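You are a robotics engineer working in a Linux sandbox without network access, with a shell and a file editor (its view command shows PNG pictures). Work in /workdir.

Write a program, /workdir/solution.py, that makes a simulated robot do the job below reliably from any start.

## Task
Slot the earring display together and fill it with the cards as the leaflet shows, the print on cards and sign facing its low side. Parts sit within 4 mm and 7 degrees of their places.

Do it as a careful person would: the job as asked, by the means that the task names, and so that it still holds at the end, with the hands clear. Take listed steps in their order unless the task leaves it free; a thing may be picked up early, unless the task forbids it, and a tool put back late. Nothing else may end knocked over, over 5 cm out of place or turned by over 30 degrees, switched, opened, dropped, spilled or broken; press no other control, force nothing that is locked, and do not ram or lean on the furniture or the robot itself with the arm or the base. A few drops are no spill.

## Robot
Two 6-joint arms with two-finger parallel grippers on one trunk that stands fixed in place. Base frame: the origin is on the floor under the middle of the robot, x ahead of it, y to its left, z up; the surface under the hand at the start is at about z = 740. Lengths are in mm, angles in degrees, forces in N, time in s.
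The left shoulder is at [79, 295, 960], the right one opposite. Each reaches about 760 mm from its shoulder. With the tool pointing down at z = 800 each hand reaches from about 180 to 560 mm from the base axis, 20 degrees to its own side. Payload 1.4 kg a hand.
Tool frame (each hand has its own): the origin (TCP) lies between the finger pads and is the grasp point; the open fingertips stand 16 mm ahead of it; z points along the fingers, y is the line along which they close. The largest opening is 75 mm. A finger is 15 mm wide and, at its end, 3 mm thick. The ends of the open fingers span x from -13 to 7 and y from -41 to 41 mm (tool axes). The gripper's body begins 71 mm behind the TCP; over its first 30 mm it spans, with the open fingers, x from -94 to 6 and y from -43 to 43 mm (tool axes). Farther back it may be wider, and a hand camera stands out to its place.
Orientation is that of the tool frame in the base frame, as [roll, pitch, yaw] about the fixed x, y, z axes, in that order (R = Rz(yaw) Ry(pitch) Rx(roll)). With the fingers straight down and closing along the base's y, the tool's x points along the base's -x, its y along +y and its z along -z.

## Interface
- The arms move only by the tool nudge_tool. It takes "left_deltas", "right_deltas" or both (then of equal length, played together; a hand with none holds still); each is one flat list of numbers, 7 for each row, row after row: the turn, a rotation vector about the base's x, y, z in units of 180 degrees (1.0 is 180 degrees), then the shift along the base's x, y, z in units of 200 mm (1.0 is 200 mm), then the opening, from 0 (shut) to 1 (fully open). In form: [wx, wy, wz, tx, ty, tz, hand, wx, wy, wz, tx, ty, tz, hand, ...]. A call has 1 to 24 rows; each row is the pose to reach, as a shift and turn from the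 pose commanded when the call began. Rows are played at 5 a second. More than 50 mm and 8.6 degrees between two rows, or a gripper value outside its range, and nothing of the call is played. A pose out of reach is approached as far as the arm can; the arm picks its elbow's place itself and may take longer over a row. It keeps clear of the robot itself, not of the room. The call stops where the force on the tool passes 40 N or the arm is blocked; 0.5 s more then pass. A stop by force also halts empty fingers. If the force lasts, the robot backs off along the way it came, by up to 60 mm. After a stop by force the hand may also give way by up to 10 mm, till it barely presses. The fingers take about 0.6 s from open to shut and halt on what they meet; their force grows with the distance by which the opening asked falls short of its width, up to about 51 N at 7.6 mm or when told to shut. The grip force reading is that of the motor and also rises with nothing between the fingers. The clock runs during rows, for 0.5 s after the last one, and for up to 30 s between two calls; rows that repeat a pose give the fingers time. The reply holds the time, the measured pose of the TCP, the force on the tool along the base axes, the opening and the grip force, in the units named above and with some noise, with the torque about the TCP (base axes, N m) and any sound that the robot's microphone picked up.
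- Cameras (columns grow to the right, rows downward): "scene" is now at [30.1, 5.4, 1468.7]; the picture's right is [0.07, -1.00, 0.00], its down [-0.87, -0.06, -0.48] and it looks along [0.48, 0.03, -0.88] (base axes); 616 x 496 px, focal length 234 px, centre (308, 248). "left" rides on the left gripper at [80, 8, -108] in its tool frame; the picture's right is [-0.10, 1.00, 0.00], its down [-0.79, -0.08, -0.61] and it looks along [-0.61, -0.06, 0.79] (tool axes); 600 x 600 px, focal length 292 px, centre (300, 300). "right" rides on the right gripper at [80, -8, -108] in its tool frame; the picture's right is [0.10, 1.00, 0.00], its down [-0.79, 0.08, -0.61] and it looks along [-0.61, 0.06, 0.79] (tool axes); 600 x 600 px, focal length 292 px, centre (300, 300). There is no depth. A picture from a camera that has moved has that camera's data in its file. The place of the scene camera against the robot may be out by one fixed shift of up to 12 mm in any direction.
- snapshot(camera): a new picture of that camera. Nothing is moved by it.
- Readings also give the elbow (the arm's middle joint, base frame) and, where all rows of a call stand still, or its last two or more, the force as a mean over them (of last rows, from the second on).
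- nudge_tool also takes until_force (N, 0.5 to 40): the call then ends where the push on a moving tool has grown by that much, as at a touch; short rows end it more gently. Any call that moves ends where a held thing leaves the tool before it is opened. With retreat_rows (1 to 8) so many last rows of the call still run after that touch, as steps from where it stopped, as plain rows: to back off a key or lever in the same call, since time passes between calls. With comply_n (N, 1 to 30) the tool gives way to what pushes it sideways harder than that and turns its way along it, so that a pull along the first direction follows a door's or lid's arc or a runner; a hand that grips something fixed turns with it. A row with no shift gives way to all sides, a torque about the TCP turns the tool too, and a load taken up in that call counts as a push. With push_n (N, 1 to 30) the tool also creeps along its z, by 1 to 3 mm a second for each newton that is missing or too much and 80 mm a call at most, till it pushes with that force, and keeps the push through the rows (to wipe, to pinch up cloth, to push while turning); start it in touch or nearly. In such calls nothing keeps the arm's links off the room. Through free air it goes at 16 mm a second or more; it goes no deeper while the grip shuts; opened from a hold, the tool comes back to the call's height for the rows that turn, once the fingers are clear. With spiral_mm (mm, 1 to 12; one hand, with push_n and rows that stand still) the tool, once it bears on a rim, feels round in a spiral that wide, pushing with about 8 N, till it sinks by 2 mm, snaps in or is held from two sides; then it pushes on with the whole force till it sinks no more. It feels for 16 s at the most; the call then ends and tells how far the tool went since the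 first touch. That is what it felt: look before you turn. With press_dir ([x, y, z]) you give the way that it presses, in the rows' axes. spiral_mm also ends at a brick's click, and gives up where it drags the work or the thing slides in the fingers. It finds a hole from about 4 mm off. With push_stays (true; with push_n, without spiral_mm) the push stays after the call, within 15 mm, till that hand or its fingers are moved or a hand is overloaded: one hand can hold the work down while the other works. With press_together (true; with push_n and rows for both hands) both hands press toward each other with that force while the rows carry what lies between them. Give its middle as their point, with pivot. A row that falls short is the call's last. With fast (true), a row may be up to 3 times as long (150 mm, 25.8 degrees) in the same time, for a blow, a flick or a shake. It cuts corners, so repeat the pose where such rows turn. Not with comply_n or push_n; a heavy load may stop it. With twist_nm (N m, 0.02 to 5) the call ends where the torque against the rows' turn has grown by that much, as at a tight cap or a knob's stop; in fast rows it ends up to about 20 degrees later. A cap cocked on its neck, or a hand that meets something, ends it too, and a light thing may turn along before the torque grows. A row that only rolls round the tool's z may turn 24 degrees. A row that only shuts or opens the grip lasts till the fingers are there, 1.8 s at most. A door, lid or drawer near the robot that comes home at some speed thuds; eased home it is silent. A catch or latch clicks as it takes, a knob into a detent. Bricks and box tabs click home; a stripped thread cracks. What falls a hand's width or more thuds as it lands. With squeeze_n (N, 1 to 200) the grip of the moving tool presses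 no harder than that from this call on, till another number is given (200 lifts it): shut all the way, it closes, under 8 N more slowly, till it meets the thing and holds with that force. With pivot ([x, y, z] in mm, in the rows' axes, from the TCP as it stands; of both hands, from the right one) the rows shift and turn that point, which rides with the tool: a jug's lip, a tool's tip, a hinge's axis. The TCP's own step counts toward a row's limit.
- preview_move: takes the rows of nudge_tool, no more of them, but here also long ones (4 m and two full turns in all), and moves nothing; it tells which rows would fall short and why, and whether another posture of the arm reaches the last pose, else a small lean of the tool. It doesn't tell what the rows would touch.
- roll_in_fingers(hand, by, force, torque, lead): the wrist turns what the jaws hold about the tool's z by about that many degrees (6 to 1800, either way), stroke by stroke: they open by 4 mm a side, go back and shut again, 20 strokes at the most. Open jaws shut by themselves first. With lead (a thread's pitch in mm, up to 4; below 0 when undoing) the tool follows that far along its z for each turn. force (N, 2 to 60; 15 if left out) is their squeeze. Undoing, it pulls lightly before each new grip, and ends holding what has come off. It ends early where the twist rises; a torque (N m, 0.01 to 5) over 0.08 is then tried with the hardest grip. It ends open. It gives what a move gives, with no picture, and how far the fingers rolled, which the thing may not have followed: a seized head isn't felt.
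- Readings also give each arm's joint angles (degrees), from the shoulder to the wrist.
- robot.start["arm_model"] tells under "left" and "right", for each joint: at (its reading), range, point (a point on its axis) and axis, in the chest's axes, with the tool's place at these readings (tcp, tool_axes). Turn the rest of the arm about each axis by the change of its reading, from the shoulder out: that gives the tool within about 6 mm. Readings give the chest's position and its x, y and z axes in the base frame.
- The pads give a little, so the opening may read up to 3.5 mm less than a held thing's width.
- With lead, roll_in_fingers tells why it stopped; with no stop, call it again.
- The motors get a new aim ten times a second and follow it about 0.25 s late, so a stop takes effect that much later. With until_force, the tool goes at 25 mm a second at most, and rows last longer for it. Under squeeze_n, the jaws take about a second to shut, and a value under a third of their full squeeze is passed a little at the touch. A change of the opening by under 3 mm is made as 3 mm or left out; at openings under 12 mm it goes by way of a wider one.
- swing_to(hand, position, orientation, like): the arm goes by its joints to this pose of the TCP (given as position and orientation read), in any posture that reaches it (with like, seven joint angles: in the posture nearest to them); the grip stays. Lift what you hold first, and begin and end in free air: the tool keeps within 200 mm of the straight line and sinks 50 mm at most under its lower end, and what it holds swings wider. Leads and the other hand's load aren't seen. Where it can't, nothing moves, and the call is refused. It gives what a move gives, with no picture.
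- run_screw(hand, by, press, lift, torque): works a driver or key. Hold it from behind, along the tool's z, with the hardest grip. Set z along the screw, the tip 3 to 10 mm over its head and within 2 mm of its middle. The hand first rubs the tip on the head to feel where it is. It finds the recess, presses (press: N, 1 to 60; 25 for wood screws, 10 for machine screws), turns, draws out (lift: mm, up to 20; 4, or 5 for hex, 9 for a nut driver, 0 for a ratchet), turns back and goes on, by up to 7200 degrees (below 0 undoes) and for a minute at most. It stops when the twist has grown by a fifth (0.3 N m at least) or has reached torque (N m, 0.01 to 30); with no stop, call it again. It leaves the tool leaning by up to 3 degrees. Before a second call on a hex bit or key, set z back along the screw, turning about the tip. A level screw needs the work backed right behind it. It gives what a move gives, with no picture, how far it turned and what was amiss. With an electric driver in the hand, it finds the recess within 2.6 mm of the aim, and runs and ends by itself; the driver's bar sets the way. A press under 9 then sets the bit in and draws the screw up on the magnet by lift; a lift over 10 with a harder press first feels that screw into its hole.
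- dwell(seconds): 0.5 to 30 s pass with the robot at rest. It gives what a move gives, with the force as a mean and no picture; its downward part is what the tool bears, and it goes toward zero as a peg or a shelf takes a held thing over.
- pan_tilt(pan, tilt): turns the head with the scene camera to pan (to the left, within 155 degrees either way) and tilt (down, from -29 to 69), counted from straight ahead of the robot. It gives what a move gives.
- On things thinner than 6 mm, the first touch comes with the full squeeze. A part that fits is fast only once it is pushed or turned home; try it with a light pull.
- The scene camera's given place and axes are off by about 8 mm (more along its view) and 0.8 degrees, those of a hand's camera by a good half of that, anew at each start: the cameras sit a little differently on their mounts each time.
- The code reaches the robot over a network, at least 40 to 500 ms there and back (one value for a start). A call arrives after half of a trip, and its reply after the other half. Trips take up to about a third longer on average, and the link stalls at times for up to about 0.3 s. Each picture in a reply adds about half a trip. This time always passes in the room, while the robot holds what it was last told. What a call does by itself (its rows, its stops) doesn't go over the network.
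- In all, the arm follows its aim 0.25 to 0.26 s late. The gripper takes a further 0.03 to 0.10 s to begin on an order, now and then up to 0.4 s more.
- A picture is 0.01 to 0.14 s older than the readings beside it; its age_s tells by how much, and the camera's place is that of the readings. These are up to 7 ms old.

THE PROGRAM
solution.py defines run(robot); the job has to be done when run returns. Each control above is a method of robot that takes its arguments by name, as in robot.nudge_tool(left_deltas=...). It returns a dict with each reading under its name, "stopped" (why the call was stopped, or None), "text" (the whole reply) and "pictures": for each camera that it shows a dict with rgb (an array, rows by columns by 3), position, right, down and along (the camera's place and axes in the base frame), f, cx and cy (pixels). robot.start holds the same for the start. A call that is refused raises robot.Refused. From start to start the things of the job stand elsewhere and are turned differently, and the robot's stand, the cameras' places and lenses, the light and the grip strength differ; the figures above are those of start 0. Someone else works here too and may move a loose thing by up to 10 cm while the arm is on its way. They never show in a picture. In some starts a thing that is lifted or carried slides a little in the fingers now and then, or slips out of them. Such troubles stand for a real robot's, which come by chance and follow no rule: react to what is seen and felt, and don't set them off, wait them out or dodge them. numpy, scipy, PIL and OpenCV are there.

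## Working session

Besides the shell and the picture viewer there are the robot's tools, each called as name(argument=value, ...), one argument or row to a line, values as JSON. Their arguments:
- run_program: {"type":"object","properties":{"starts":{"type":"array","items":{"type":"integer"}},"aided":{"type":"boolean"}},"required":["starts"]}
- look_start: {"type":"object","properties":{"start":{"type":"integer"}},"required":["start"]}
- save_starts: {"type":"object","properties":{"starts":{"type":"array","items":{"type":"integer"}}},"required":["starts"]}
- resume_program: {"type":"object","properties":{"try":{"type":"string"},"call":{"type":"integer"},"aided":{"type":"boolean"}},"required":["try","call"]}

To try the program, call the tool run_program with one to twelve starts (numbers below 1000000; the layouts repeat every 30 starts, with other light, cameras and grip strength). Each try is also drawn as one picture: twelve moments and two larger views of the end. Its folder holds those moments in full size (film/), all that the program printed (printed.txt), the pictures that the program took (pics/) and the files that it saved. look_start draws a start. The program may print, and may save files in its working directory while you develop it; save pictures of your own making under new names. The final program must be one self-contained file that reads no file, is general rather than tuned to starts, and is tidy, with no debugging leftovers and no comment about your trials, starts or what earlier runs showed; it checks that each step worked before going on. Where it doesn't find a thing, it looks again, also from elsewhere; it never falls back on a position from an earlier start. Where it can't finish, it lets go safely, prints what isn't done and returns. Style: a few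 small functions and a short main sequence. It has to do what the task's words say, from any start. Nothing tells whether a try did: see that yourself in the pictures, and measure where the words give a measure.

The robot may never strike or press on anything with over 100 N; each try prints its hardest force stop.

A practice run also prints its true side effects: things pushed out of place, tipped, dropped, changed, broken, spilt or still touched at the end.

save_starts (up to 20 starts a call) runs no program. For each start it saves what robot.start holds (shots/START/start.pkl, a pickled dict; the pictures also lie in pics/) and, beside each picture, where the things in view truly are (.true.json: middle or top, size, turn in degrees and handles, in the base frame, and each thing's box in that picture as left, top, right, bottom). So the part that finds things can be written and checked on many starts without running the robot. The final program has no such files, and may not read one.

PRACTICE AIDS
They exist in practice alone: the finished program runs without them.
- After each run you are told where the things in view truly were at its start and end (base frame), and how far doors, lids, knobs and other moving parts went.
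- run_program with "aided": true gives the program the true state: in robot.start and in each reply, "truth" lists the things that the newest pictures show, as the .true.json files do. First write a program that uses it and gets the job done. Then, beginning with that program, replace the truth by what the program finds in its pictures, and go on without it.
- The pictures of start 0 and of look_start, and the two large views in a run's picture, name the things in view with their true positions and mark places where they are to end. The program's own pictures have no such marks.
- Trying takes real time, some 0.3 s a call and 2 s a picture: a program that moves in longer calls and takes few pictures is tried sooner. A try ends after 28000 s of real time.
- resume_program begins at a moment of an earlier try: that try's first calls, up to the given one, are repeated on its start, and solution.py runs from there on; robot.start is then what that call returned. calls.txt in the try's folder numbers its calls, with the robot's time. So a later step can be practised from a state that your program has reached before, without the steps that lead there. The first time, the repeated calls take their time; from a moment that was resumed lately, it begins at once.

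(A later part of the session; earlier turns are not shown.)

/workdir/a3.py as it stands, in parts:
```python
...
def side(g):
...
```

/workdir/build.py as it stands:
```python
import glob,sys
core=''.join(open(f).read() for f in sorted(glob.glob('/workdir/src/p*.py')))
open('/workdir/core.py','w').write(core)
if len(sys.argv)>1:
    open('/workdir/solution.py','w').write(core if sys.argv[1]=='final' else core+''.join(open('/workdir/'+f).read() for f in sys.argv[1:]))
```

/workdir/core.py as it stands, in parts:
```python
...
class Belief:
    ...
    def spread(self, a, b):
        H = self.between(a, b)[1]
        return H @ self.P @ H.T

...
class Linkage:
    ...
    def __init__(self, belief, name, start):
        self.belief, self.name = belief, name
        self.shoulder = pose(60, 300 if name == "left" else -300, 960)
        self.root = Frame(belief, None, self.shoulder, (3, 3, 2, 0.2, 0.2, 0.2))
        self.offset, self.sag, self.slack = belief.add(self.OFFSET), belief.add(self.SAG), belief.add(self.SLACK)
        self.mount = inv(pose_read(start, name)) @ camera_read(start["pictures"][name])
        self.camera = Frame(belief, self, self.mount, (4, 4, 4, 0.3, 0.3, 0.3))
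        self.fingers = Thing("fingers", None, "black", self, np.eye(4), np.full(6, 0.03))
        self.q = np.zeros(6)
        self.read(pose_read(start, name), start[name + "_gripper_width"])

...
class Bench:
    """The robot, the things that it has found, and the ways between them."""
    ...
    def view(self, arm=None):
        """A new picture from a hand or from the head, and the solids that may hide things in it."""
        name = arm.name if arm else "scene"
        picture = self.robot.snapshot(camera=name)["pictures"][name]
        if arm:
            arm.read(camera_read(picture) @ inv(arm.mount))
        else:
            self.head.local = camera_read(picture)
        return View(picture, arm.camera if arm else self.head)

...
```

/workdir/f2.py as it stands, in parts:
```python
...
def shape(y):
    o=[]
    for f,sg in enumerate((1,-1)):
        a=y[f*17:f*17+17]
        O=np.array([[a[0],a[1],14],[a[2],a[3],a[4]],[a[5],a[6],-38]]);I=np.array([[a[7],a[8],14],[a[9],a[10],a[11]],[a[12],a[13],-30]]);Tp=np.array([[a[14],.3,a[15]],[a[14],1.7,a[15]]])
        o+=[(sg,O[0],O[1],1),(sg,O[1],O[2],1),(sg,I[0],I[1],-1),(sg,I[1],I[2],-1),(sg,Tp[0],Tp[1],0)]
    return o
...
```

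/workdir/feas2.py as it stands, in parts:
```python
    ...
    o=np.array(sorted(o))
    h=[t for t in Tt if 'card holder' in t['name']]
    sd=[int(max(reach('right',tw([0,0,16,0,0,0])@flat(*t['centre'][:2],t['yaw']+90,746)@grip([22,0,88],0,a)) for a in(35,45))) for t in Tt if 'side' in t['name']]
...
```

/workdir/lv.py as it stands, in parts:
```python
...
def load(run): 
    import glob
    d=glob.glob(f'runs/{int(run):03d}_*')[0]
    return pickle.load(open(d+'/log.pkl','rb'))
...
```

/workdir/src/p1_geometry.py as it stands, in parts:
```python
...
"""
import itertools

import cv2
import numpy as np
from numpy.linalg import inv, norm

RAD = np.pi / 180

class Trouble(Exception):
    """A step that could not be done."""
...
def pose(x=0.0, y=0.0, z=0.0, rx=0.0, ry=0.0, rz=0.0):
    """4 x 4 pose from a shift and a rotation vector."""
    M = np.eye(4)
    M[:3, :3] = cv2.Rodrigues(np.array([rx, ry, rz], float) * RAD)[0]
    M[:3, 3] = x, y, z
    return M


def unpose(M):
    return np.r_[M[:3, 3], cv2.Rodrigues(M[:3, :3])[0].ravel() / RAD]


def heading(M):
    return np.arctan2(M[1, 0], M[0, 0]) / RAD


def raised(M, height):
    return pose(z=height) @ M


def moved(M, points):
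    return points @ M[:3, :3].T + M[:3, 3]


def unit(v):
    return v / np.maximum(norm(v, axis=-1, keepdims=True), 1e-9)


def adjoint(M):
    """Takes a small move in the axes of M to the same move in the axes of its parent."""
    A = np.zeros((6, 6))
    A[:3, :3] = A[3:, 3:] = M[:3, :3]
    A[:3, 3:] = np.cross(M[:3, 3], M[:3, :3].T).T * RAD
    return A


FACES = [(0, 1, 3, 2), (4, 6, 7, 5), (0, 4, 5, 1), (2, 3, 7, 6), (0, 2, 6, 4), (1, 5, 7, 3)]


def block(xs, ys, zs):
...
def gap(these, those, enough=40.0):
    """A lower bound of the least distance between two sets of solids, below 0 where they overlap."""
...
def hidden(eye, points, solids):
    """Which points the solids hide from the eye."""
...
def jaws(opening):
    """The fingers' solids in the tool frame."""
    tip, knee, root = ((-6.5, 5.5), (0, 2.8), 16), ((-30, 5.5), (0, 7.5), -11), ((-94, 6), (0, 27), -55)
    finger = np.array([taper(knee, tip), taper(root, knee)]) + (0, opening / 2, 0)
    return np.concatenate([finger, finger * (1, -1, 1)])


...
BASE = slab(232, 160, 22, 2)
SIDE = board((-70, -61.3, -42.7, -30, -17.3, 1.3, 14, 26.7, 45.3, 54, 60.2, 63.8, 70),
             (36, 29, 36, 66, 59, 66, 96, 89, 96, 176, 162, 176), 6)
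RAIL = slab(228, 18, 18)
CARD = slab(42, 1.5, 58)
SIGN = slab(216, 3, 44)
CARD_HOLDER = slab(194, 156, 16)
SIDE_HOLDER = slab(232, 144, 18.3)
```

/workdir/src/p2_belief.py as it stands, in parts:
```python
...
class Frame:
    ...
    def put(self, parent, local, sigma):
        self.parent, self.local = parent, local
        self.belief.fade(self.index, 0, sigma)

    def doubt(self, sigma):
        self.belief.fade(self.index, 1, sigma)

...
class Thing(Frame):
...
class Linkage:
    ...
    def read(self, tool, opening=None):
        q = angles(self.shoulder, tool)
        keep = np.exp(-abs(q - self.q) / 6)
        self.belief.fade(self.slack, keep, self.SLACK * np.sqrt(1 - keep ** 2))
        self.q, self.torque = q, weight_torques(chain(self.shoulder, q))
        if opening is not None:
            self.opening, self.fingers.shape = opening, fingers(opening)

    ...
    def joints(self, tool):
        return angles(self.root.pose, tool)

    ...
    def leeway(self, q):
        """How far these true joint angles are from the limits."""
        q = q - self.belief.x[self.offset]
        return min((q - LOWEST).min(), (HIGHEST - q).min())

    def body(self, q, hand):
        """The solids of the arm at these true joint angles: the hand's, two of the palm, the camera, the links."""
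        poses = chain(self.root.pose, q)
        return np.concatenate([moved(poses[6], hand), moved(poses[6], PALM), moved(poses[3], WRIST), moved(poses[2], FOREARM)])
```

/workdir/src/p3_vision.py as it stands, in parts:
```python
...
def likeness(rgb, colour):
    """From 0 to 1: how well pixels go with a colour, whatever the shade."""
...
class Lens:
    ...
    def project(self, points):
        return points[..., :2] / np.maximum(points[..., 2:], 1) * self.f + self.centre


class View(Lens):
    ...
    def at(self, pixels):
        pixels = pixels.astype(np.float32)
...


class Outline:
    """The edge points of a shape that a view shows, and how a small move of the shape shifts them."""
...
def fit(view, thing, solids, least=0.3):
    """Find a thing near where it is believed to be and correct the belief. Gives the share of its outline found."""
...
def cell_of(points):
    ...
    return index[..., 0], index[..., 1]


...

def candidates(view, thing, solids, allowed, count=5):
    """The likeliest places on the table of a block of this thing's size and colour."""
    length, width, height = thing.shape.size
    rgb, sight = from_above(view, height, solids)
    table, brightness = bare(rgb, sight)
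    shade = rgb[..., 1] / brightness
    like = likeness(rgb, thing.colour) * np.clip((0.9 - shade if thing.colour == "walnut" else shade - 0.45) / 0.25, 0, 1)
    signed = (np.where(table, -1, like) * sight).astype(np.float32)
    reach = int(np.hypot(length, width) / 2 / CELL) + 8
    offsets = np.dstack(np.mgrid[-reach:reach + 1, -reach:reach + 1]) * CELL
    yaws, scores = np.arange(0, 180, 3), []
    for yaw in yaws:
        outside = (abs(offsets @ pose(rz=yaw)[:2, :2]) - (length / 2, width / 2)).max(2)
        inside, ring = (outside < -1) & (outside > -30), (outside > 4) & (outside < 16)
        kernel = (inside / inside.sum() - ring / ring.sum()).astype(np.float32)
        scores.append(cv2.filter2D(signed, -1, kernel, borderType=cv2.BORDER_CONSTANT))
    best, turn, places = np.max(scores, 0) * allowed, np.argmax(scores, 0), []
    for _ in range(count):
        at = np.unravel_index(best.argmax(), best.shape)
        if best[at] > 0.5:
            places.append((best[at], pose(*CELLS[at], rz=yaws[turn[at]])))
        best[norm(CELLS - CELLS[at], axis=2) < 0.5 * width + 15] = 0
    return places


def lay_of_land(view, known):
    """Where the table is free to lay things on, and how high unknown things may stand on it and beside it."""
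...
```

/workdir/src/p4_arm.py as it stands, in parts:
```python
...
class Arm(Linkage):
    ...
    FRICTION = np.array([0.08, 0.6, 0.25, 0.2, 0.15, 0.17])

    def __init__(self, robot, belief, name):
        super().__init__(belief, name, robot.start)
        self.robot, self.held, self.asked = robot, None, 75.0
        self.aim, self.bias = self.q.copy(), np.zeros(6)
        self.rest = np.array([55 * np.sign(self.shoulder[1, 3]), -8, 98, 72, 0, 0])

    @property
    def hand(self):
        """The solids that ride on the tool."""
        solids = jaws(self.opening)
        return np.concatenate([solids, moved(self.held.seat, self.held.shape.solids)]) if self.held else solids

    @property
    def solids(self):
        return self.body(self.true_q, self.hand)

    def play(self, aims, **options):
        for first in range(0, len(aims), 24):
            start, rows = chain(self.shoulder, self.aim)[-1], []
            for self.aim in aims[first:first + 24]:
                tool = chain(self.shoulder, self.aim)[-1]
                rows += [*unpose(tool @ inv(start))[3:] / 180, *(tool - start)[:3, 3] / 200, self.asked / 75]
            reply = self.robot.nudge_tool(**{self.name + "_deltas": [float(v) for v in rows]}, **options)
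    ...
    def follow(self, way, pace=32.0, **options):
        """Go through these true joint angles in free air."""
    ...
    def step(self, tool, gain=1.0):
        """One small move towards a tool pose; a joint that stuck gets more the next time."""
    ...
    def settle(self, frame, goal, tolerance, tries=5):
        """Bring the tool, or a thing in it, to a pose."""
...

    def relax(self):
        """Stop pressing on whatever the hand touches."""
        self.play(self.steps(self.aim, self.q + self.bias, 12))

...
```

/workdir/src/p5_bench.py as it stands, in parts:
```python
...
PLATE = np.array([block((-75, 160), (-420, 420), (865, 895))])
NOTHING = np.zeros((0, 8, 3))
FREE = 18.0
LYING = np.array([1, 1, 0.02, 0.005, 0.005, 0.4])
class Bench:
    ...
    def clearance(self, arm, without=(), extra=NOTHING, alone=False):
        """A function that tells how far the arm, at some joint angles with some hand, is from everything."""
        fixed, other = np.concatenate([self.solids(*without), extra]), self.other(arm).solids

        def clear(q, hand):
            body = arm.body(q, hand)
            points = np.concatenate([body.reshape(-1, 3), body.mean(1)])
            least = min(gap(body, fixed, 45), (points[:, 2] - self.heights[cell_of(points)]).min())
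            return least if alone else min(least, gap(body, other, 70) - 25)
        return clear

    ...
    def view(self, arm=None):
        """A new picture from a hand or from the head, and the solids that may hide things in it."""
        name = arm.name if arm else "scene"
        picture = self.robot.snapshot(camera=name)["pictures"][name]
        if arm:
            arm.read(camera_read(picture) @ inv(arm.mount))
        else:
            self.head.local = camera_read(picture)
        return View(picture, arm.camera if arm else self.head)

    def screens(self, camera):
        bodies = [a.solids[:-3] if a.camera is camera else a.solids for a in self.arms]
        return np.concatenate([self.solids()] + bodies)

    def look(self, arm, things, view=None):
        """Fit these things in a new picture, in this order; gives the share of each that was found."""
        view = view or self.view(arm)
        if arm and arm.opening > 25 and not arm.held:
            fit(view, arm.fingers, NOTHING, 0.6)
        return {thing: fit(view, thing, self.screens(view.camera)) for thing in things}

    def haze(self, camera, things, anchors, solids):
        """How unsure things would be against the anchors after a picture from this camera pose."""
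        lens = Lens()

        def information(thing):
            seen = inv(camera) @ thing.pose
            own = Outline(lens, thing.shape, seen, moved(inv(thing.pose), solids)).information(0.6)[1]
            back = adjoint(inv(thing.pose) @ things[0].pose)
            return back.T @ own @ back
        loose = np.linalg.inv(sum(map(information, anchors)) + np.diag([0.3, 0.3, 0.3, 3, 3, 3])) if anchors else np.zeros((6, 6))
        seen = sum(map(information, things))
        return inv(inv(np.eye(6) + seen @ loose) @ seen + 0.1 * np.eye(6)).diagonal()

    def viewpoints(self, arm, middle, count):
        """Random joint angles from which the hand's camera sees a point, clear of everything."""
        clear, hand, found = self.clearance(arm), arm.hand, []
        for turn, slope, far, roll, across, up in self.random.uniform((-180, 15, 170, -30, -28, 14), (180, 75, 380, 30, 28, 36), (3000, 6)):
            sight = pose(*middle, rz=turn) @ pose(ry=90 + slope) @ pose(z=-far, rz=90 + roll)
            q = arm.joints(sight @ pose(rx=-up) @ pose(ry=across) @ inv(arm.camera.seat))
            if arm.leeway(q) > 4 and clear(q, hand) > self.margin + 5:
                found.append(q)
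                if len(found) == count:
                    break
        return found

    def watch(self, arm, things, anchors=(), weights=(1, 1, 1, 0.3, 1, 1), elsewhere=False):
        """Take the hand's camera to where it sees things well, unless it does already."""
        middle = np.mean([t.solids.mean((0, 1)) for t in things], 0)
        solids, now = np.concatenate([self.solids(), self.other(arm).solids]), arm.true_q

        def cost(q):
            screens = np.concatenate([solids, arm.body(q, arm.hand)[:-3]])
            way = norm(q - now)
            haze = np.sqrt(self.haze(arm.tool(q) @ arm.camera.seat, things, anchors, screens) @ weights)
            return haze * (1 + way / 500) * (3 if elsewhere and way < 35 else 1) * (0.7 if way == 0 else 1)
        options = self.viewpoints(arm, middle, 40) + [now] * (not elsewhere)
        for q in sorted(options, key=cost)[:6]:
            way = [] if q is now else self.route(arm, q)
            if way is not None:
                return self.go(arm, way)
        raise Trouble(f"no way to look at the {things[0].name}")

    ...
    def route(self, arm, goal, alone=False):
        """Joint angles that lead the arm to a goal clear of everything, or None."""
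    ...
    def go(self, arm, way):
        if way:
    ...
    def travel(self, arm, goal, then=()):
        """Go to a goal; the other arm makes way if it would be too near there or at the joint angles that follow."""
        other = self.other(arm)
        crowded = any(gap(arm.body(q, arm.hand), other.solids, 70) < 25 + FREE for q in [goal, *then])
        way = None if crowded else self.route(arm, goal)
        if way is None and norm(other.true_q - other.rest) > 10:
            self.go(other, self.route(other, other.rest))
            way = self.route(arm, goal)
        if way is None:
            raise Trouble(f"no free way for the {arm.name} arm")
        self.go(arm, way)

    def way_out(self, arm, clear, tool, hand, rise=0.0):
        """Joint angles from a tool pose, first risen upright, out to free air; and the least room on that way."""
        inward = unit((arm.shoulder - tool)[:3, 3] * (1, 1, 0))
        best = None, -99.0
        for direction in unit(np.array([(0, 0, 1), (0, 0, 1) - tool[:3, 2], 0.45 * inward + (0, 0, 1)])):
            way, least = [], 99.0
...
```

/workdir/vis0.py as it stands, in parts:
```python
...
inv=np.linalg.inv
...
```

```bash
cd /workdir && python3 - <<'E'
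import re
s=open('src/p5_bench.py').read()
s=s.replace('''        fixed, other = np.concatenate([self.solids(*without), extra]), self.other(arm).solids
''','''        fixed = np.concatenate([self.solids(*without), extra])
        other = np.concatenate([self.other(arm).solids, self.other(arm).claim])
''')
old=s[s.index('    def look(self'):s.index('    def haze(')]
new='''    def look(self, view):
        """Fit all things in a picture, the plainest first; gives the share of each that was found."""
        def plain(thing):
            seen = inv(view.camera.pose) @ thing.pose
            return thing.parent is self.table, len(Outline(view, thing.shape, seen, NOTHING).pixels) * thing.shape.size[1]
        for arm in self.arms:
            if view.camera is arm.camera and arm.opening > 25 and not arm.held:
                fit(view, arm.fingers, NOTHING, 0.6)
        return {thing: fit(view, thing, self.screens(view.camera))
                for thing in sorted(self.things, key=plain, reverse=True) if thing.colour}

'''
s=s.replace(old,new)
s=s.replace('''    def screens(self, camera):
        bodies = [a.solids[:-3] if a.camera is camera else a.solids for a in self.arms]
        return np.concatenate([self.solids()] + bodies)
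''','''    def screens(self, camera, *without):
        bodies = [a.solids[:-3] if a.camera is camera else a.solids for a in self.arms]
        return np.concatenate([self.solids(*without)] + bodies)
''')
s=s.replace('''        """A new picture from a hand or from the head, and the solids that may hide things in it."""''','''        """A new picture from a hand or from the head."""''')
s=s.replace('''NOTHING = np.zeros((0, 8, 3))
''','')
s=s.replace('''        if way is None and norm(other.true_q - other.rest) > 10:
            self.go(other, self.route(other, other.rest))
            way = self.route(arm, goal)
        if way is None:
            raise Trouble(f"no free way for the {arm.name} arm")
        self.go(arm, way)
''','''        if way is None and norm(other.true_q - other.rest) > 10:
            self.go(other, self.route(other, other.rest))
            way = self.route(arm, goal)
        if way is None:
            raise Trouble(f"no free way for the {arm.name} arm")
        self.go(arm, way)

    def park(self):
        for arm in self.arms:
            if norm(arm.true_q - arm.rest) > 10:
                self.travel(arm, arm.rest)
''')
open('src/p5_bench.py','w').write(s)
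s=open('src/p1_geometry.py').read()
s=s.replace('''def moved(M, points):''','''def level(M):
    """The pose without its lean."""
    return pose(*M[:3, 3], rz=heading(M))


def moved(M, points):''')
s=s.replace('''(0, 2, 6, 4), (1, 5, 7, 3)]
''','''(0, 2, 6, 4), (1, 5, 7, 3)]
NOTHING = np.zeros((0, 8, 3))
''')
s=s.replace("import itertools\n","import itertools\nfrom collections import namedtuple\n").replace("from numpy.linalg import inv, norm\n","from numpy.linalg import inv, norm\nfrom scipy.optimize import linear_sum_assignment\n")
open('src/p1_geometry.py','w').write(s)
s=open('src/p2_belief.py').read()
s=s.replace('''    @property
    def solids(self):
        return moved(self.pose, self.shape.solids)
''','''    @property
    def solids(self):
        return moved(self.pose, self.shape.solids)

    @property
    def bearer(self):
        """The lowest of the things that it stands on, or itself."""
        return self.parent.bearer if isinstance(self.parent, Thing) else self
''')
open('src/p2_belief.py','w').write(s)
s=open('src/p4_arm.py').read()
s=s.replace("self.robot, self.held, self.asked = robot, None, 75.0","self.robot, self.held, self.asked, self.claim = robot, None, 75.0, NOTHING")
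s=s.replace('''    def relax(self):''','''    def pull(self, tool):
        """Move the aim on by what the tool lacks of a pose, however far it trails."""
        aim = self.aim + self.joints(tool) - self.true_q
        self.play(self.steps(self.aim, aim, 12))

    def relax(self):''')
open('src/p4_arm.py','w').write(s)
E
cat > src/p6_survey.py <<'E'


# ---------------------------------------------------------------- finding the parts

ROUGH = (6, 6, 0.1, 0.02, 0.02, 2.5)
CARD_COLOURS = ("red", "yellow", "green")
SPOTS = [(190, 0), (190, 270), (190, -270), (400, 0), (400, 400), (400, -400), (620, 200), (620, -200)]


class Survey(Bench):
    """Finds the kit at the start, and again whatever has been moved."""

    def __init__(self, robot):
        super().__init__(robot)

        def lying(name, shape, colour, yaw):
            return Thing(name, shape, colour, self.table, pose(rz=yaw), np.zeros(6))
        self.base = lying("base", BASE, "walnut", -90)
        self.stand = lying("holder of the sides", SIDE_HOLDER, "wood", 0)
        self.holder = lying("card holder", CARD_HOLDER, "wood", -90)
        self.rails = [lying("rail", RAIL, "wood", 90) for _ in range(3)]
        slotted = (0.3, 0.2, 0.1, 0.7, 0.1, 0.2)
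        self.sides = [Thing("side", SIDE, "white", self.stand, pose(0, y, 6), slotted) for y in (0, -52)]
        self.sign = Thing("sign", SIGN, "blue", self.stand, pose(0, 52, 6, rz=180), slotted)
        self.cards = [Thing("card", CARD, None, self.holder, pose(x, y, 6), (0.4, 0.3, 0.3, 2.5, 0.3, 0.6))
                      for y in (54.6, -3.4, -61.4) for x in (-66, 0, 66)]

    def group(self, thing):
        """A thing and all that stands on it."""
        return [thing] + [t for t in self.sides + self.rails + self.cards + [self.sign] if t.bearer is thing is not t]

    def locate(self, view, thing):
        """Search a whole picture for a thing that lies on the table."""
        group, belief, former = self.group(thing), self.belief, (thing.parent, thing.seat)
        solids, trials = self.screens(view.camera, *group), []

        def trial(place):
            thing.put(self.table, place, ROUGH)
            return fit(view, thing, np.concatenate([solids] + [t.solids for t in group])) or 0
        before = belief.x.copy(), belief.P.copy()
        for score, place in candidates(view, thing, solids):
            place = place if place[:2, 0] @ former[1][:2, 0] > 0 else place @ pose(rz=180)
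            if gap(moved(self.table.pose @ place, thing.shape.solids), self.solids(*group)) > -6:
                trials.append((trial(place) + score / 2, place))
                belief.x, belief.P = before[0].copy(), before[1].copy()
        merit, place = max(trials, key=lambda t: t[0], default=(0, None))
        if merit < 1.1:
            thing.put(*former, ROUGH)
            return False
        self.things += [t for t in group if t not in self.things]
        return trial(place) > 0

    def overview(self, pan):
        self.park()
        self.robot.pan_tilt(pan=pan, tilt=60)
        self.head.doubt((1, 1, 1, 0.1, 0.1, 0.1))
        return self.view()

    def search(self, thing):
        """Look for a thing from the head, and then from the hands all over the table."""
        if any(self.locate(self.overview(pan), thing) for pan in (0, 20, -20)):
            return
        for x, y in SPOTS:
            arm, dummy = self.arms[y < 0], Thing("table", RAIL, None, self.table, pose(x, y, rz=90), [0] * 6)
            self.watch(arm, dummy)
            view = self.view(arm)
            self.look(view)
            if self.locate(view, thing):
                return
        raise Trouble(f"the {thing.name} is nowhere to be seen")

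    def confirm(self, arm, thing):
        """Is a thing on the table still where it was? If not, find it."""
        thing.doubt(2 * LYING)
        view = self.view(arm)
        if (self.look(view)[thing] or 0) > 0.4:
            return True
        if not self.locate(view, thing):
            self.search(thing)
        return False

    def tints(self, view):
        """For each card, how much of each colour the picture shows on its upper part."""
        eye, solids, tints = view.camera.pose[:3, 3], self.screens(view.camera, *self.cards), []
        for card in self.cards:
            points = moved(card.pose, np.mgrid[-15:16:5, :1, 42:55:4].reshape(3, -1).T)
            pixels = view.project(moved(inv(view.camera.pose), points))
            others = np.concatenate([solids] + [c.solids for c in self.cards if c is not card])
            seen = ~hidden(eye, points, others) & (abs(pixels - view.centre) < view.centre).all(1)
            area = abs(unit(eye - points) @ card.pose[:3, 1]) * (view.f / norm(eye - points, axis=1)) ** 2
            tints.append([likeness(view.at(pixels[None])[0], colour) @ (seen * area) for colour in CARD_COLOURS])
        return np.array(tints)

    def survey(self):
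        overview = self.overview(0)
        for thing in (self.base, self.stand, self.holder):
            if not self.locate(overview, thing):
                self.search(thing)
        missing = [rail for rail in self.rails if not self.locate(overview, rail)]
        self.free, self.heights = lay_of_land(overview, self.solids()[1:])
        tints = self.tints(overview)
        for arm, holder in zip(self.arms, (self.holder, self.stand)):
            for thing in (holder, self.base, holder, self.base):
                self.watch(arm, thing, elsewhere=True)
                view = self.view(arm)
                self.look(view)
                tints += self.tints(view)
            self.park()
        for card, column in zip(self.cards, linear_sum_assignment(np.repeat(-unit(tints), 3, 1))[1]):
            card.colour = CARD_COLOURS[column // 3]
            card.name = card.colour + " card"
        self.margin = FREE
        for rail in missing:
            self.search(rail)
        self.free, self.heights = lay_of_land(overview, self.solids()[1:])
E
cat > src/p7_handling.py <<'E'


# ---------------------------------------------------------------- taking and setting in parts

def grips(spots, tilts, frame=np.eye(4)):
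    """Tool poses on a board's faces, tilted in its plane, each with how unhandy it is."""
    return [(cost + abs(tilt) / 20, frame @ pose(x, 0, z, rz=flip) @ pose(ry=180 - tilt * np.cos(flip * RAD)))
            for x, z, cost in spots for tilt in tilts for flip in (0, 180)]


# how a part is held: the grips, how the hand may lean out of its plane to take it, and how far the fingers open
Handle = namedtuple("Handle", "grips leans opening")
HANDLES = {
    SIDE: Handle(grips([(22, 88, 0), (25, 95, 0.5), (15, 82, 0.5), (32, 86, 0.5)], (25, 32, 39, 46, 53)), (0,), 20),
    RAIL: Handle(grips([(x, z, abs(x) / 25 + z - 20) for x in (0, -30, 30, -60, 60) for z in (20, 23)], (0, -15, 15, -28, 28, -40, 40)),
                 (0, -8, 8, -16, 16, -24, 24), 32),
    CARD: Handle(grips([(0, 58.5, 0)], (0, -10, 10, -20, 20, -30, 30)), (0, -3, 3), 14),
    SIGN: Handle(grips([(x, 42, abs(x) / 25) for x in (0, -25, 25, -50, 50)], (0, -12, 12, -24, 24, -36, 36, -48, 48)), (0,), 16),
    BASE: Handle([grip for end in (0, 180) for grip in grips([(x, 29, abs(x) / 40) for x in (0, -40, 40)], (0, -20, 20, -35, 35),
                                                             pose(rz=end) @ pose(112, rz=90))], (0,), 22)}

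# where a part belongs: a function for its pose, how deep it sinks there, and the things that form the place
Seat = namedtuple("Seat", "where depth anchors")
Plan = namedtuple("Plan", "arm grip lean goal")


def leaning(lean):
    return pose(z=9, rx=lean) @ pose(z=-9)


def reach(arm, tool):
    """How many degrees the joints have to spare at a tool pose and a little over it."""
    spare = arm.leeway(arm.joints(tool))
    return spare if spare < 0 else min(spare, arm.leeway(arm.joints(raised(tool, 22))), 12)


class Handling(Survey):
    """Takes parts from where they are to their seats."""

    def takings(self, part):
        """The arms, grips and leans that reach a part, with their merit."""
        handle, here = HANDLES[part.shape], level(part.pose)
        options = [(reach(arm, here @ leaning(lean) @ grip), cost + abs(lean) / 3, Plan(arm, grip, lean, None))
                   for arm in self.arms for cost, grip in handle.grips for lean in handle.leans]
        return [option for option in options if option[0] > 0.5]

    def bare_way(self, arm, part, place, tool):
        """The way of the open hand from a part at a place out to free air, and the room on it."""
        solids = moved(place, part.shape.solids) if part is not self.base else NOTHING
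        clear = self.clearance(arm, [part], solids, alone=True)
        return self.way_out(arm, clear, tool, jaws(HANDLES[part.shape].opening))

    def laden_way(self, arm, part, grip, tool):
        """The way of the hand with a part from over its place out to free air, and the room on it."""
        hand = np.concatenate([jaws(part.shape.size[1]), moved(inv(grip), part.shape.solids)])
        return self.way_out(arm, self.clearance(arm, [part], alone=True), tool, hand, 20)

    def plan(self, part, goals):
        """The best way of holding a part on its way to one of these poses, or None."""
        here, options, best = level(part.pose), [], (-99, None)
        for spare, cost, plan in self.takings(part):
            for goal in goals:
                least = min(spare, reach(plan.arm, goal @ plan.grip))
                if least > 0.5:
                    options.append((least / 2 - cost, plan._replace(goal=goal)))
        for merit, plan in sorted(options, key=lambda option: -option[0]):
            arm, grip, lean, goal = plan
            room, tool = 8, here @ leaning(lean) @ grip
            for way, *where in ((self.bare_way, here, tool), (self.bare_way, goal, goal @ grip),
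                                (self.laden_way, grip, tool), (self.laden_way, grip, goal @ grip)):
                if room > 0 and merit + room > best[0]:
                    room = min(room, way(arm, part, *where)[1])
            if room > 0 and merit + room > best[0]:
                best = merit + room, plan
        return best[1]

    def close_on(self, part, plan):
        """Put the fingers round a part and shut them; False if it is no longer there."""
        arm, grip = plan.arm, leaning(plan.lean) @ plan.grip
        way = self.bare_way(arm, part, level(part.pose), level(part.pose) @ grip)[0]
        if way is None:
            return False
        arm.grip(HANDLES[part.shape].opening)
        self.travel(arm, way[-1], way)
        if not self.confirm(arm, part.bearer):
            return False
        way = self.bare_way(arm, part, level(part.pose), level(part.pose) @ grip)[0] or way
        arm.follow(way[:1:-1], pace=16)
        if not self.confirm(arm, part.bearer):
            return False
        arm.settle(arm, level(part.pose) @ leaning(plan.lean) @ pose(z=12) @ plan.grip, 1.2)
        arm.settle(arm, level(part.pose) @ grip, 1.0)
        off = unpose(grip @ inv(arm.pose) @ level(part.pose)) * (1, 0, 1, 0, 1, 0)
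        arm.grip(0)
        part.put(arm, inv(plan.grip) @ pose(*off), (0.7, 0.15, 0.7, 0.3, 0.7, 0.3))
        arm.held = part
        return True

    def take(self, part, goals):
        """Lift a part so that it can go to one of these poses; gives the arm and that pose."""
        for _ in range(4):
            plan = self.plan(part, goals())
            if plan is None:
                raise Trouble(f"the {part.name} is out of reach")
            if self.close_on(part, plan):
                arm = plan.arm
                rise = [arm.joints(raised(arm.pose, height)) for height in (4, 10)]
                arm.follow(rise + (self.laden_way(arm, part, inv(part.seat), arm.pose)[0] or []), pace=12)
                return arm, plan.goal
        raise Trouble(f"the {part.name} could not be taken")

    def carry(self, arm, part, goal):
        """Bring a held part over a pose."""
        grip = inv(part.seat)
        way = self.laden_way(arm, part, grip, goal @ grip)[0]
        if way is None:
            raise Trouble(f"no way to the place of the {part.name}")
        self.travel(arm, way[-1], way)
        arm.claim = arm.body(way[-1], arm.hand)
        arm.follow(way[::-1], pace=16)

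    def release(self, arm, part, parent, sigma):
        arm.relax()
        part.put(parent, inv(parent.pose) @ part.pose, sigma)
        arm.held = None
        arm.grip(HANDLES[part.shape].opening)
        way = self.bare_way(arm, part, part.pose, arm.pose)[0]
        arm.follow(way[1:] if way else [arm.joints(raised(arm.pose, height)) for height in (10, 25, 40)], pace=16)
        arm.claim = NOTHING

    def inspect(self, arm, part, seat):
        """See from both hands how a held part stands to its seat."""
        part.doubt((0.5, 0.05, 0.5, 0.1, 0.7, 0.1))
        self.base.doubt(LYING / 2)
        return [self.look(self.view(eye))[part] or 0 for eye in (self.other(arm), arm)]

    def offset(self, part, seat):
        return unpose(inv(seat.where()) @ part.pose)

    def insert(self, arm, part, seat):
        self.watch(self.other(arm), part, seat.anchors)
        fine = (0.6, 0.5, 1.0, 1.0, 0.5, 70 / part.shape.size[0])
        for _ in range(8):
            self.inspect(arm, part, seat)
            arm.settle(part, raised(seat.where(), seat.depth + 2.5), fine, 8)
            arm.step(raised(seat.where(), seat.depth - 3) @ inv(part.seat))
            if self.offset(part, seat)[2] < seat.depth - 1.5:
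                arm.step(raised(seat.where(), -3) @ inv(part.seat))
                arm.pull(raised(seat.where(), -2) @ inv(part.seat))
                self.inspect(arm, part, seat)
                if self.offset(part, seat)[2] < 1.5:
                    return
            arm.relax()
            arm.step(raised(seat.where(), seat.depth + 4) @ inv(part.seat))
        raise Trouble(f"the {part.name} does not go in")

    def fit_in(self, part, seat):
        turns = (0, 180) if part.shape is RAIL else (0,)
        arm, goal = self.take(part, lambda: [seat.where() @ pose(rz=turn) for turn in turns])
        if goal[:3, 0] @ seat.where()[:3, 0] < 0:
            part.put(arm, part.seat @ pose(rz=180), (0.7, 0.15, 0.7, 0.3, 0.7, 0.3))
        self.carry(arm, part, raised(seat.where(), seat.depth - 10))
        self.insert(arm, part, seat)
        parent = seat.anchors[0]
        self.release(arm, part, parent, (0.7, 0.7, 1.5, 1.5, 0.7, 0.5))
        for eye in (self.other(arm), arm):
            self.look(self.view(eye))
        if (abs(self.offset(part, seat)) > (2.5, 2.5, 2, 6, 3, 3)).any():
            raise Trouble(f"the {part.name} does not sit right")
E
cat > src/p8_job.py <<'E'


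# ---------------------------------------------------------------- the display

SIDE_Z = 8.0
NOTCHES = ((-52, 25.5), (-8, 55.5), (36, 85.5))
CARD_Z = 8.0
POST_NOTCH = (62, 162)


def footprint(place, shape, border):
    """Points all over the ground that a thing covers, with a border."""
    x, y = shape.size[:2] / 2 + border
    return moved(place, np.mgrid[-x:x:21j, -y:y:9j, :1].reshape(3, -1).T)


def slide(stops):
    """Close poses on the table through these poses."""
    path = []
    for a, b in zip(stops, stops[1:]):
        shift, turn = (b - a)[:3, 3], heading(inv(a) @ b)
        count = int((norm(shift) + 2 * abs(turn)) / 12) + 1
        path += [pose(*shift * k / count) @ a @ pose(rz=turn * k / count) for k in range(1, count + 1)]
    return path


class Display(Handling):
    """The steps of the leaflet."""

    def handiness(self, site, takings):
        """How well the hardest part can be set in with the base at a site."""
        least = 99
        places = [pose(x, 0, SIDE_Z, rz=90) for x in (-100, 100)] + [pose(0, POST_NOTCH[0], SIDE_Z + POST_NOTCH[1])]
        places += [pose(x, y, SIDE_Z + z + CARD_Z) for x in (-62, 62) for y, z in NOTCHES[::2]]
        for place, options in zip(places, takings):
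            best = -99
            for spare, cost, plan in options:
                if spare / 2 - cost > best < least:
                    there = reach(plan.arm, site @ place @ plan.grip)
                    best = max(best, min(spare, there) / 2 - cost if there > 1 else -99)
            least = min(least, best)
        return least

    def path_to(self, site):
        """A way for the base to slide to a site past the holders, or None."""
        here, holders = level(self.base.pose), np.concatenate([self.stand.solids, self.holder.solids])
        need = min(12, gap(self.base.solids, holders) - 1)
        for size in np.linspace(0, 1, 60):
            end = site if abs(heading(inv(here) @ site)) < 90 + 20 * size * self.random.normal() else site @ pose(rz=180)
            direct = slide([here, end])
            middle = pose(*self.random.normal(0, 70 * size, 2)) @ direct[len(direct) // 2] @ pose(rz=self.random.normal(0, 40 * size))
            path = slide([here, middle, end])
            if all(gap(moved(place, BASE.solids), holders) > need and self.free[cell_of(footprint(place, BASE, -5))].all() for place in path):
                return path
        return None

    def in_the_way(self, path):
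        swept = np.concatenate([moved(place, BASE.solids) for place in path])
        return [rail for rail in self.rails if gap(rail.solids, swept) < 25], swept

    def choose_path(self):
        """The way of the base to a site where the hands reach all seats."""
        takings = [self.takings(part) for part in self.sides + [self.sign] + self.cards[3:5] * 2]
        holders, sites = np.concatenate([self.stand.solids, self.holder.solids]), []
        for x, y, yaw in self.random.uniform((260, -130, -120), (440, 90, -65), (500, 3)):
            site = pose(x, y, self.table.pose[2, 3], rz=yaw)
            room = gap(moved(site, BASE.solids), holders)
            if room > 15 and self.free[cell_of(footprint(site, BASE, 5))].all():
                sites.append((self.handiness(site, takings) + room / 20, site))
        options = []
        for merit, site in sorted(sites, key=lambda s: -s[0])[:25]:
            path = self.path_to(site) if merit > -50 else None
            if path:
                options.append((merit - len(path) / 20 - 0.3 * len(self.in_the_way(path)[0]), path))
        if not options:
            raise Trouble("there is no place within reach to build the display")
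        return max(options, key=lambda option: option[0])[1]

    def put_aside(self, rail, swept):
        """Lay a rail where it is easy to take and out of the way of the base."""
        others, places = np.concatenate([self.solids(rail), swept]), []
        for x, y, yaw in self.random.uniform((230, -560, -180), (560, 560, 180), (1500, 3)):
            place = pose(x, y, self.table.pose[2, 3], rz=yaw)
            room = gap(moved(place, RAIL.solids), others, 70)
            if room > 30 and self.free[cell_of(footprint(place, RAIL, 20))].all():
                spare = max(reach(arm, place @ grip) for arm in self.arms for _, grip in HANDLES[RAIL].grips[:2])
                places.append((room / 10 + spare - norm((place - rail.pose)[:3, 3]) / 150, place))
        places = [place for _, place in sorted(places, key=lambda p: -p[0])]
        for first in range(0, len(places), 4):
            if self.plan(rail, places[first:first + 4]):
                arm, goal = self.take(rail, lambda: places[first:first + 4])
                self.carry(arm, rail, raised(goal, -8))
                self.look(self.view(arm))
                arm.settle(rail, raised(goal, 4), (4, 4, 1.5, 1.5, 0.8, 3))
                arm.step(raised(level(rail.pose), goal[2, 3] - rail.pose[2, 3] - 1) @ inv(rail.seat))
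                self.release(arm, rail, self.table, ROUGH)
                rail.put(self.table, pose(*rail.seat[:2, 3], rz=heading(rail.seat)), ROUGH)
                return self.confirm(arm, rail)
        raise Trouble("there is no room to put a rail aside")

    def hauling(self, path):
        """The hold on an end wall of the base that takes it farthest along a path."""
        best = -99, None
        for spare, cost, plan in self.takings(self.base):
            arm, clear, steps = plan.arm, self.clearance(plan.arm, [self.base], alone=True), 0
            for place in path:
                q = arm.joints(place @ plan.grip)
                if arm.leeway(q) < 4 or clear(q, jaws(22)) < 7:
                    break
                steps += 1
            merit = steps + spare / 4 - cost
            if steps and merit > best[0] and self.bare_way(arm, self.base, None, self.base.pose @ plan.grip)[1] > 2:
                best = merit, plan._replace(goal=path[:steps])
        if best[1] is None:
            raise Trouble("the base is out of reach")
        return best[1]

    def haul(self, plan):
        """Slide the base by an end wall."""
        base, arm = self.base, plan.arm
        self.travel(arm, arm.true_q, [arm.joints(place @ plan.grip) for place in plan.goal])
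        if not self.close_on(base, plan):
            return False
        for place in plan.goal + plan.goal[-1:] * 4:
            if place is not plan.goal[-1] or norm(unpose(inv(place) @ base.pose)[[0, 1, 5]]) > 3:
                arm.pull(place @ inv(base.seat))
        self.release(arm, base, self.table, ROUGH)
        base.put(self.table, pose(*base.seat[:2, 3], rz=heading(base.seat)), ROUGH)
        return self.confirm(arm, base)

    def set_base(self):
        """Slide the base to where both hands can work on it, its front towards the robot."""
        path = self.choose_path()
        for _ in range(10):
            off = unpose(inv(path[-1]) @ self.base.pose)
            if norm(off[:2]) < 10 and abs(off[5]) < 3:
                if self.base.pose[0, 1] < 0:
                    self.base.put(self.table, self.base.seat @ pose(rz=180), LYING)
                return
            rails, swept = self.in_the_way(path)
            if rails:
                self.put_aside(rails[0], swept)
            else:
                self.haul(self.hauling(path))
                path = self.path_to(path[-1]) or self.choose_path()
        raise Trouble("the base does not slide to its place")

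    def bridge(self, x, z):
        """The pose of a part that rests on the same point of both sides."""
        a, b = (moved(side.pose, np.array([x, 0, z])) for side in self.sides)
        along = unit(b - a)
        across = unit(np.cross(self.base.pose[:3, 2], along))
        return np.r_[np.c_[along, across, np.cross(along, across), (a + b) / 2], [(0, 0, 0, 1)]]

    def set_side(self, number):
        local = pose((-100, 100)[number], 0, SIDE_Z, rz=90)
        self.fit_in(self.sides[number], Seat(lambda: self.base.pose @ local, 22 - SIDE_Z, [self.base]))

    def set_rail(self, number):
        seat = Seat(lambda: self.bridge(*NOTCHES[number]), 10.5, [self.base] + self.sides)
        loose = self.rails[number:]
        rail = next((r for r in loose if self.plan(r, [seat.where(), seat.where() @ pose(rz=180)])), None)
        if rail is None:
            rail = loose[0]
            self.put_aside(rail, NOTHING)
        self.rails[number:] = [rail] + [r for r in loose if r is not rail]
        self.fit_in(rail, seat)

    def set_card(self, colour, x):
        rail = self.rails[2 - CARD_COLOURS.index(colour)]
        card = next(c for c in self.cards if c.colour == colour and c.parent is self.holder)
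        self.fit_in(card, Seat(lambda: rail.pose @ pose(x, 0, CARD_Z), 18 - CARD_Z, [rail, self.base]))

    def set_sign(self):
        self.fit_in(self.sign, Seat(lambda: self.bridge(*POST_NOTCH), 14, [self.base] + self.sides))


def leaflet(display):
    """The steps in their order: what each is called, and how it is done."""
    return ([("finding the parts", display.survey, ()), ("the base", display.set_base, ())]
            + [(f"side {k + 1}", display.set_side, (k,)) for k in range(2)]
            + [(f"rail {k + 1}", display.set_rail, (k,)) for k in range(3)]
            + [(f"{colour} card {k + 1}", display.set_card, (colour, x)) for colour in CARD_COLOURS for k, x in enumerate((62, 0, -62))]
            + [("the sign", display.set_sign, ()), ("clearing the hands", display.park, ())])


def run(robot):
    display = Display(robot)
    steps = leaflet(display)
    try:
        while steps:
            steps[0][1](*steps[0][2])
            del steps[0]
    except (Trouble, robot.Refused) as trouble:
        print(f"Stopped, as {trouble}. Not done: {', '.join(step[0] for step in steps)}.")
E
python3 - <<'E'
s=open('/workdir/src/p5_bench.py').read()
old=s[s.index('    def haze('):s.index('    def viewpoints(')]
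new='''    def haze(self, camera, thing, anchors, solids):
        """How unsure a thing would be against the anchors after a picture from this camera pose."""
        def information(t):
            own = Outline(Lens(), t.shape, inv(camera) @ t.pose, moved(inv(t.pose), solids)).information(0.6)[1]
            back = adjoint(inv(t.pose) @ thing.pose)
            return back.T @ own @ back
        loose = inv(sum(map(information, anchors)) + np.diag([0.3, 0.3, 0.3, 3, 3, 3])) if anchors else np.zeros((6, 6))
        seen = information(thing)
        return inv(inv(np.eye(6) + seen @ loose) @ seen + 0.1 * np.eye(6)).diagonal()

'''
s=s.replace(old,new)
s=s.replace('''    def watch(self, arm, things, anchors=(), weights=(1, 1, 1, 0.3, 1, 1), elsewhere=False):
        """Take the hand's camera to where it sees things well, unless it does already."""
        middle = np.mean([t.solids.mean((0, 1)) for t in things], 0)
''','''    def watch(self, arm, thing, anchors=(), elsewhere=False):
        """Take the hand's camera to where it sees a thing well, unless it does already."""
        middle, weights = thing.solids.mean((0, 1)), (1, 1, 1, 0.3, 1, 1)
''').replace("arm.camera.seat, things, anchors","arm.camera.seat, thing, anchors").replace("{things[0].name}","{thing.name}")
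open('/workdir/src/p5_bench.py','w').write(s)
s=open('/workdir/src/p3_vision.py').read()
s=s.replace("def candidates(view, thing, solids, allowed, count=5):","def candidates(view, thing, solids, count=5):").replace("np.max(scores, 0) * allowed,","np.max(scores, 0),")
open('/workdir/src/p3_vision.py','w').write(s)
E
python3 build.py; python3 -c "import core"; grep -n "def grasp" -A6 feas2.py feas.py | head -30; cat exp1.py | head -30
```

```text
import pickle
PLAY=np.array([.15,1.0,.55,.55,.25,.35])
class A0:
    def __init__(s,robot,n):
        s.r=robot;s.n=n;s.sh=pose(60,300 if n=='left' else -300,960);s.aim=pose_read(robot.start,n);s.q=angles(s.sh,s.aim);s.c=s.q.copy();s.dir=np.zeros(6)
    def send(s,cs,**kw):
        rows=[]
        for c in cs:
            M=chain(s.sh,c)[-1];rows+=list(cv2.Rodrigues(M[:3,:3]@s.aim[:3,:3].T)[0].ravel()/np.pi)+list((M[:3,3]-s.aim[:3,3])/200)+[.1]
        r=s.r.nudge_tool(**{s.n+'_deltas':[float(x) for x in rows]},**kw);s.aim=M;s.c=np.array(c);s.rd=pose_read(r,s.n);s.q=angles(s.sh,s.rd);return r
    def far(s,q):
        n=int(abs(q-s.c).max()/3.5)+1;cs=[s.c+(q-s.c)*k/n for k in range(1,n+1)]+[q]*2;s.dir=np.sign(q-s.c)
        for i in range(0,len(cs),20): s.send(cs[i:i+20])
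def run(robot):
    LOG=[];rng=np.random.default_rng(1)
    for n in('left','right'):
        a=A0(robot,n);sg=1 if n=='left' else -1
        q0=angles(a.sh,pose(370,90*sg,960,rz=-90*sg)@pose(ry=-20)@pose(ry=180));a.far(q0)
        for k in range(70):
            hold=int(rng.choice([1,2,4]))
            d=rng.normal(size=6)*PLAY*rng.choice([0,.3,1,2],size=6)-.15*(a.c-q0)
            if k%10==9: d*=0
            r=a.send([a.c+d]*hold);LOG.append((n,hold,a.c,a.q,r['t'],r[n+'_force']))
            if k%10==4:
                r=robot.dwell(seconds=3);LOG.append((n,0,a.c,angles(a.sh,pose_read(r,n)),r['t'],r[n+'_force']))
        a.far(np.array([55*sg,0,100,65,0,0.]))
    pickle.dump(LOG,open('log.pkl','wb'))
```

```bash
cd /workdir && cat > dev.py <<'E'


# ================= DEV ONLY
import pickle, zlib, io, time, traceback, os, sys
np.set_printoptions(precision=2, suppress=True, linewidth=200)
SH = dict(BASE=BASE, SIDE=SIDE, RAIL=RAIL, CARD=CARD, SIGN=SIGN, CARD_HOLDER=CARD_HOLDER, SIDE_HOLDER=SIDE_HOLDER)
LOGF = None
def log(*a):
    global LOGF
    if LOGF is None: LOGF = open('log.txt', 'w')
    print(*a, file=LOGF, flush=True)
class Rob:
    def __init__(s, r): s.r = r; s.start = r.start; s.Refused = r.Refused; s.n = 0; s.t = 0; s.last = None; s.pic = None
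    def __getattr__(s, k):
        def f(**kw):
            r = getattr(s.r, k)(**kw); s.n += 1; s.t = r.get('t', s.t); s.last = r
            if k == 'snapshot': s.pic = r['pictures'][kw['camera']]
            if r.get('stopped'): log('   STOPPED', s.n, r['stopped'], r['text'][:300])
            elif k == 'nudge_tool' and 'sound' in r['text'].lower(): log('   SOUND', s.n, [l for l in r['text'].split('\n') if 'sound' in l.lower()])
            return r
        return f
def dumps(o):
    b = io.BytesIO(); p = pickle.Pickler(b)
    def pid(x):
        if isinstance(x, Rob) or type(x).__name__ == 'Fake': return 'robot'
        if isinstance(x, type) and x.__name__ in globals() and x is globals()[x.__name__] and x.__module__ == Bench.__module__: return 'G' + x.__name__
        if isinstance(x, Shape): return next((k for k, v in SH.items() if v is x), None)
    p.persistent_id = pid; p.dump(o); return zlib.compress(b.getvalue(), 1)
def loads(b, robot=None):
    u = pickle.Unpickler(io.BytesIO(zlib.decompress(b)))
    u.persistent_load = lambda k: robot if k == 'robot' else SH[k] if k in SH else globals()[k[1:]]
    return u.load()
def fmt(v): return '[' + ' '.join(f'{x:.1f}' for x in v) + ']'
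def trace(cls, name, say):
    f = getattr(cls, name)
    def g(s, *a, **k):
        t0 = time.process_time(); r = f(s, *a, **k)
        m = say(s, r, *a, **k)
        if m: log(f' {s.robot.n} t{s.robot.t:.0f} {name} {m}' + (f' cpu{time.process_time()-t0:.0f}' if time.process_time() - t0 > 3 else ''))
        return r
    setattr(cls, name, g)
_look = Bench.look
SAVE = True
def look(s, view):
    if SAVE:
        fr, h = s.free, s.heights; s.free = s.heights = None
        who = next((a.name for a in s.arms if a.camera is view.camera), 'scene')
        open(f'look{s.robot.n:04d}.z', 'wb').write(dumps((s, who, {k: (cv2.imencode('.jpg', v, [1, 97])[1] if k == 'rgb' else v) for k, v in s.robot.pic.items()})))
        s.free, s.heights = fr, h
    return _look(s, view)
Bench.look = look
def short(t): return {'holder of the sides': 'stand', 'card holder': 'holder'}.get(t.name, t.name.split()[0][:4]) + ('*' if isinstance(t.parent, Arm) else '')
trace(Bench, 'look', lambda s, r, v: next((a.name for a in s.arms if a.camera is v.camera), 'scene') + ' ' + ' '.join(f'{short(t)}{q*100:.0f}' for t, q in r.items() if q is not None and (t.shape is not CARD or t.parent is not s.holder)))
trace(Survey, 'locate', lambda s, r, v, t: f'{t.name} {r} {fmt(unpose(t.pose)[[0,1,5]])}')
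def tilt(g): return f'{fmt(g[:3,3])} tilt{np.degrees(np.arctan2(g[0,2],-g[2,2])):.0f} flip{int(g[1,1]<0)}'
trace(Handling, 'plan', lambda s, r, p, g: f'{p.name} ' + (f'{r.arm.name} {tilt(r.grip)} lean{r.lean}' if r else 'None'))
trace(Handling, 'close_on', lambda s, r, p, pl: f'{p.name} {r} w{pl.arm.opening:.1f}' + (f' off{fmt(unpose(pl.grip@p.seat))}' if r else ''))
trace(Handling, 'inspect', lambda s, r, arm, p, seat: f'off{fmt(s.offset(p, seat))} sd{fmt(np.sqrt(s.belief.spread(seat.anchors[0], p).diagonal()))}')
trace(Handling, 'offset', lambda s, r, p, seat: fmt(r) + (f' F{fmt(p.parent.force)} lead{fmt(p.parent.aim-p.parent.q-p.parent.bias)}' if isinstance(p.parent, Arm) else ''))
trace(Arm, 'settle', lambda s, r, fr, goal, *a: f'{s.name} {fmt(unpose(inv(goal)@fr.pose))}')
trace(Arm, 'pull', lambda s, r, tool: f'{s.name} {fmt(unpose(inv(tool)@s.pose))} F{fmt(s.force)}')
trace(Bench, 'go', lambda s, r, arm, way: way and f'{arm.name} n{len(way)} q{fmt(way[-1])} err{fmt(arm.true_q-way[-1])} bias{fmt(arm.bias)}')
trace(Display, 'choose_path', lambda s, r: f'{fmt(unpose(r[-1])[[0,1,5]])} n{len(r)} rails{len(s.in_the_way(r)[0])}')
trace(Display, 'hauling', lambda s, r, p: f'{r.arm.name} {fmt(r.grip[:3,3])} {len(r.goal)}/{len(p)}')
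RESUME = None; STOP = 99; EXTRA = None
def run(robot):
    rob = Rob(robot); t0 = time.time(); k = 0
    if RESUME:
        d, k, rob.n = loads(open(RESUME, 'rb').read(), rob)
    else: d = Display(rob)
    steps = leaflet(d)
    try:
        while k < min(len(steps), STOP):
            log('STEP', k, steps[k][0], 'call', rob.n, 't', rob.t, 'real', int(time.time() - t0), 'cpu', int(time.process_time()))
            steps[k][1](*steps[k][2]); k += 1
            open(f'ck{k:02d}.z', 'wb').write(dumps((d, k, rob.n)))
        if EXTRA: EXTRA(d)
        print('done', k, 't', int(rob.t), 'real', int(time.time() - t0))
    except Exception as e:
        log(traceback.format_exc()); print('FAILED in', k, steps[min(k, len(steps) - 1)][0], repr(e)[:200])
        open('ckfail.z', 'wb').write(dumps((d, k, rob.n)))
E
cat > mk.sh <<'E'
#!/bin/bash
# mk.sh "STOP=1" ...
cd /workdir; printf '%s\n' "$@" > opt.py; python3 build.py dev.py opt.py; cat core.py dev.py > devcore.py; python3 -c "import solution"
E
chmod +x mk.sh; ./mk.sh STOP=1
```

```text
(no output)
```

run_program(
  starts=[0],
)

```text
start 0: the program ran to its end; ended at 12 s after 4 calls; force stops 0; side effects: none; picture: runs/009_start0/film.png
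truly, at the start (base frame, mm): display base middle [545.0, -68.0, 751.0], turned 180.0 degrees; stepped side middle [492.0, -315.0, 834.0], turned -119.0 degrees; stepped side middle [467.0, -361.0, 834.0], turned -119.0 degrees; slotted rail middle [368.0, 364.0, 749.0], turned 31.0 degrees; slotted rail middle [291.0, -85.0, 749.0], turned -82.0 degrees; slotted rail middle [366.0, -6.0, 749.0], turned -96.0 degrees; green earring card middle [510.0, 166.0, 775.0], turned -104.0 degrees; green earring card middle [471.0, 244.0, 775.0], turned -104.0 degrees; green earring card middle [550.0, 88.0, 775.0], turned -104.0 degrees; yellow earring card middle [438.0, 116.0, 775.0], turned -104.0 degrees; yellow earring card middle [583.0, 215.0, 775.0], turned -104.0 degrees; yellow earring card middle [527.0, 230.0, 775.0], turned -104.0 degrees; red earring card middle [567.0, 151.0, 775.0], turned -104.0 degrees; red earring card middle [494.0, 102.0, 775.0], turned -104.0 degrees; red earring card middle [454.0, 180.0, 775.0], turned -104.0 degrees; card holder middle [514.0, 165.0, 748.0], turned -104.0 degrees
truly, at the end (base frame, mm): display base middle [545.0, -68.0, 751.0], turned 180.0 degrees; stepped side middle [492.0, -315.0, 834.0], turned -119.0 degrees; stepped side middle [467.0, -361.0, 834.0], turned -119.0 degrees; slotted rail middle [368.0, 364.0, 749.0], turned 31.0 degrees; slotted rail middle [291.0, -85.0, 749.0], turned -82.0 degrees; slotted rail middle [366.0, -6.0, 749.0], turned -96.0 degrees; green earring card middle [510.0, 166.0, 775.0], turned -104.0 degrees; green earring card middle [471.0, 244.0, 775.0], turned -104.0 degrees; green earring card middle [550.0, 88.0, 775.0], turned -104.0 degrees; yellow earring card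 middle [438.0, 116.0, 775.0], turned -104.0 degrees; yellow earring card middle [583.0, 215.0, 775.0], turned -104.0 degrees; yellow earring card middle [527.0, 230.0, 775.0], turned -104.0 degrees; red earring card middle [567.0, 151.0, 775.0], turned -104.0 degrees; red earring card middle [494.0, 102.0, 775.0], turned -104.0 degrees; red earring card middle [454.0, 180.0, 775.0], turned -104.0 degrees; blue sign middle [517.0, -270.0, 768.0], turned 151.0 degrees
FAILED in 0 finding the parts Trouble('no way to look at the card holder')
```

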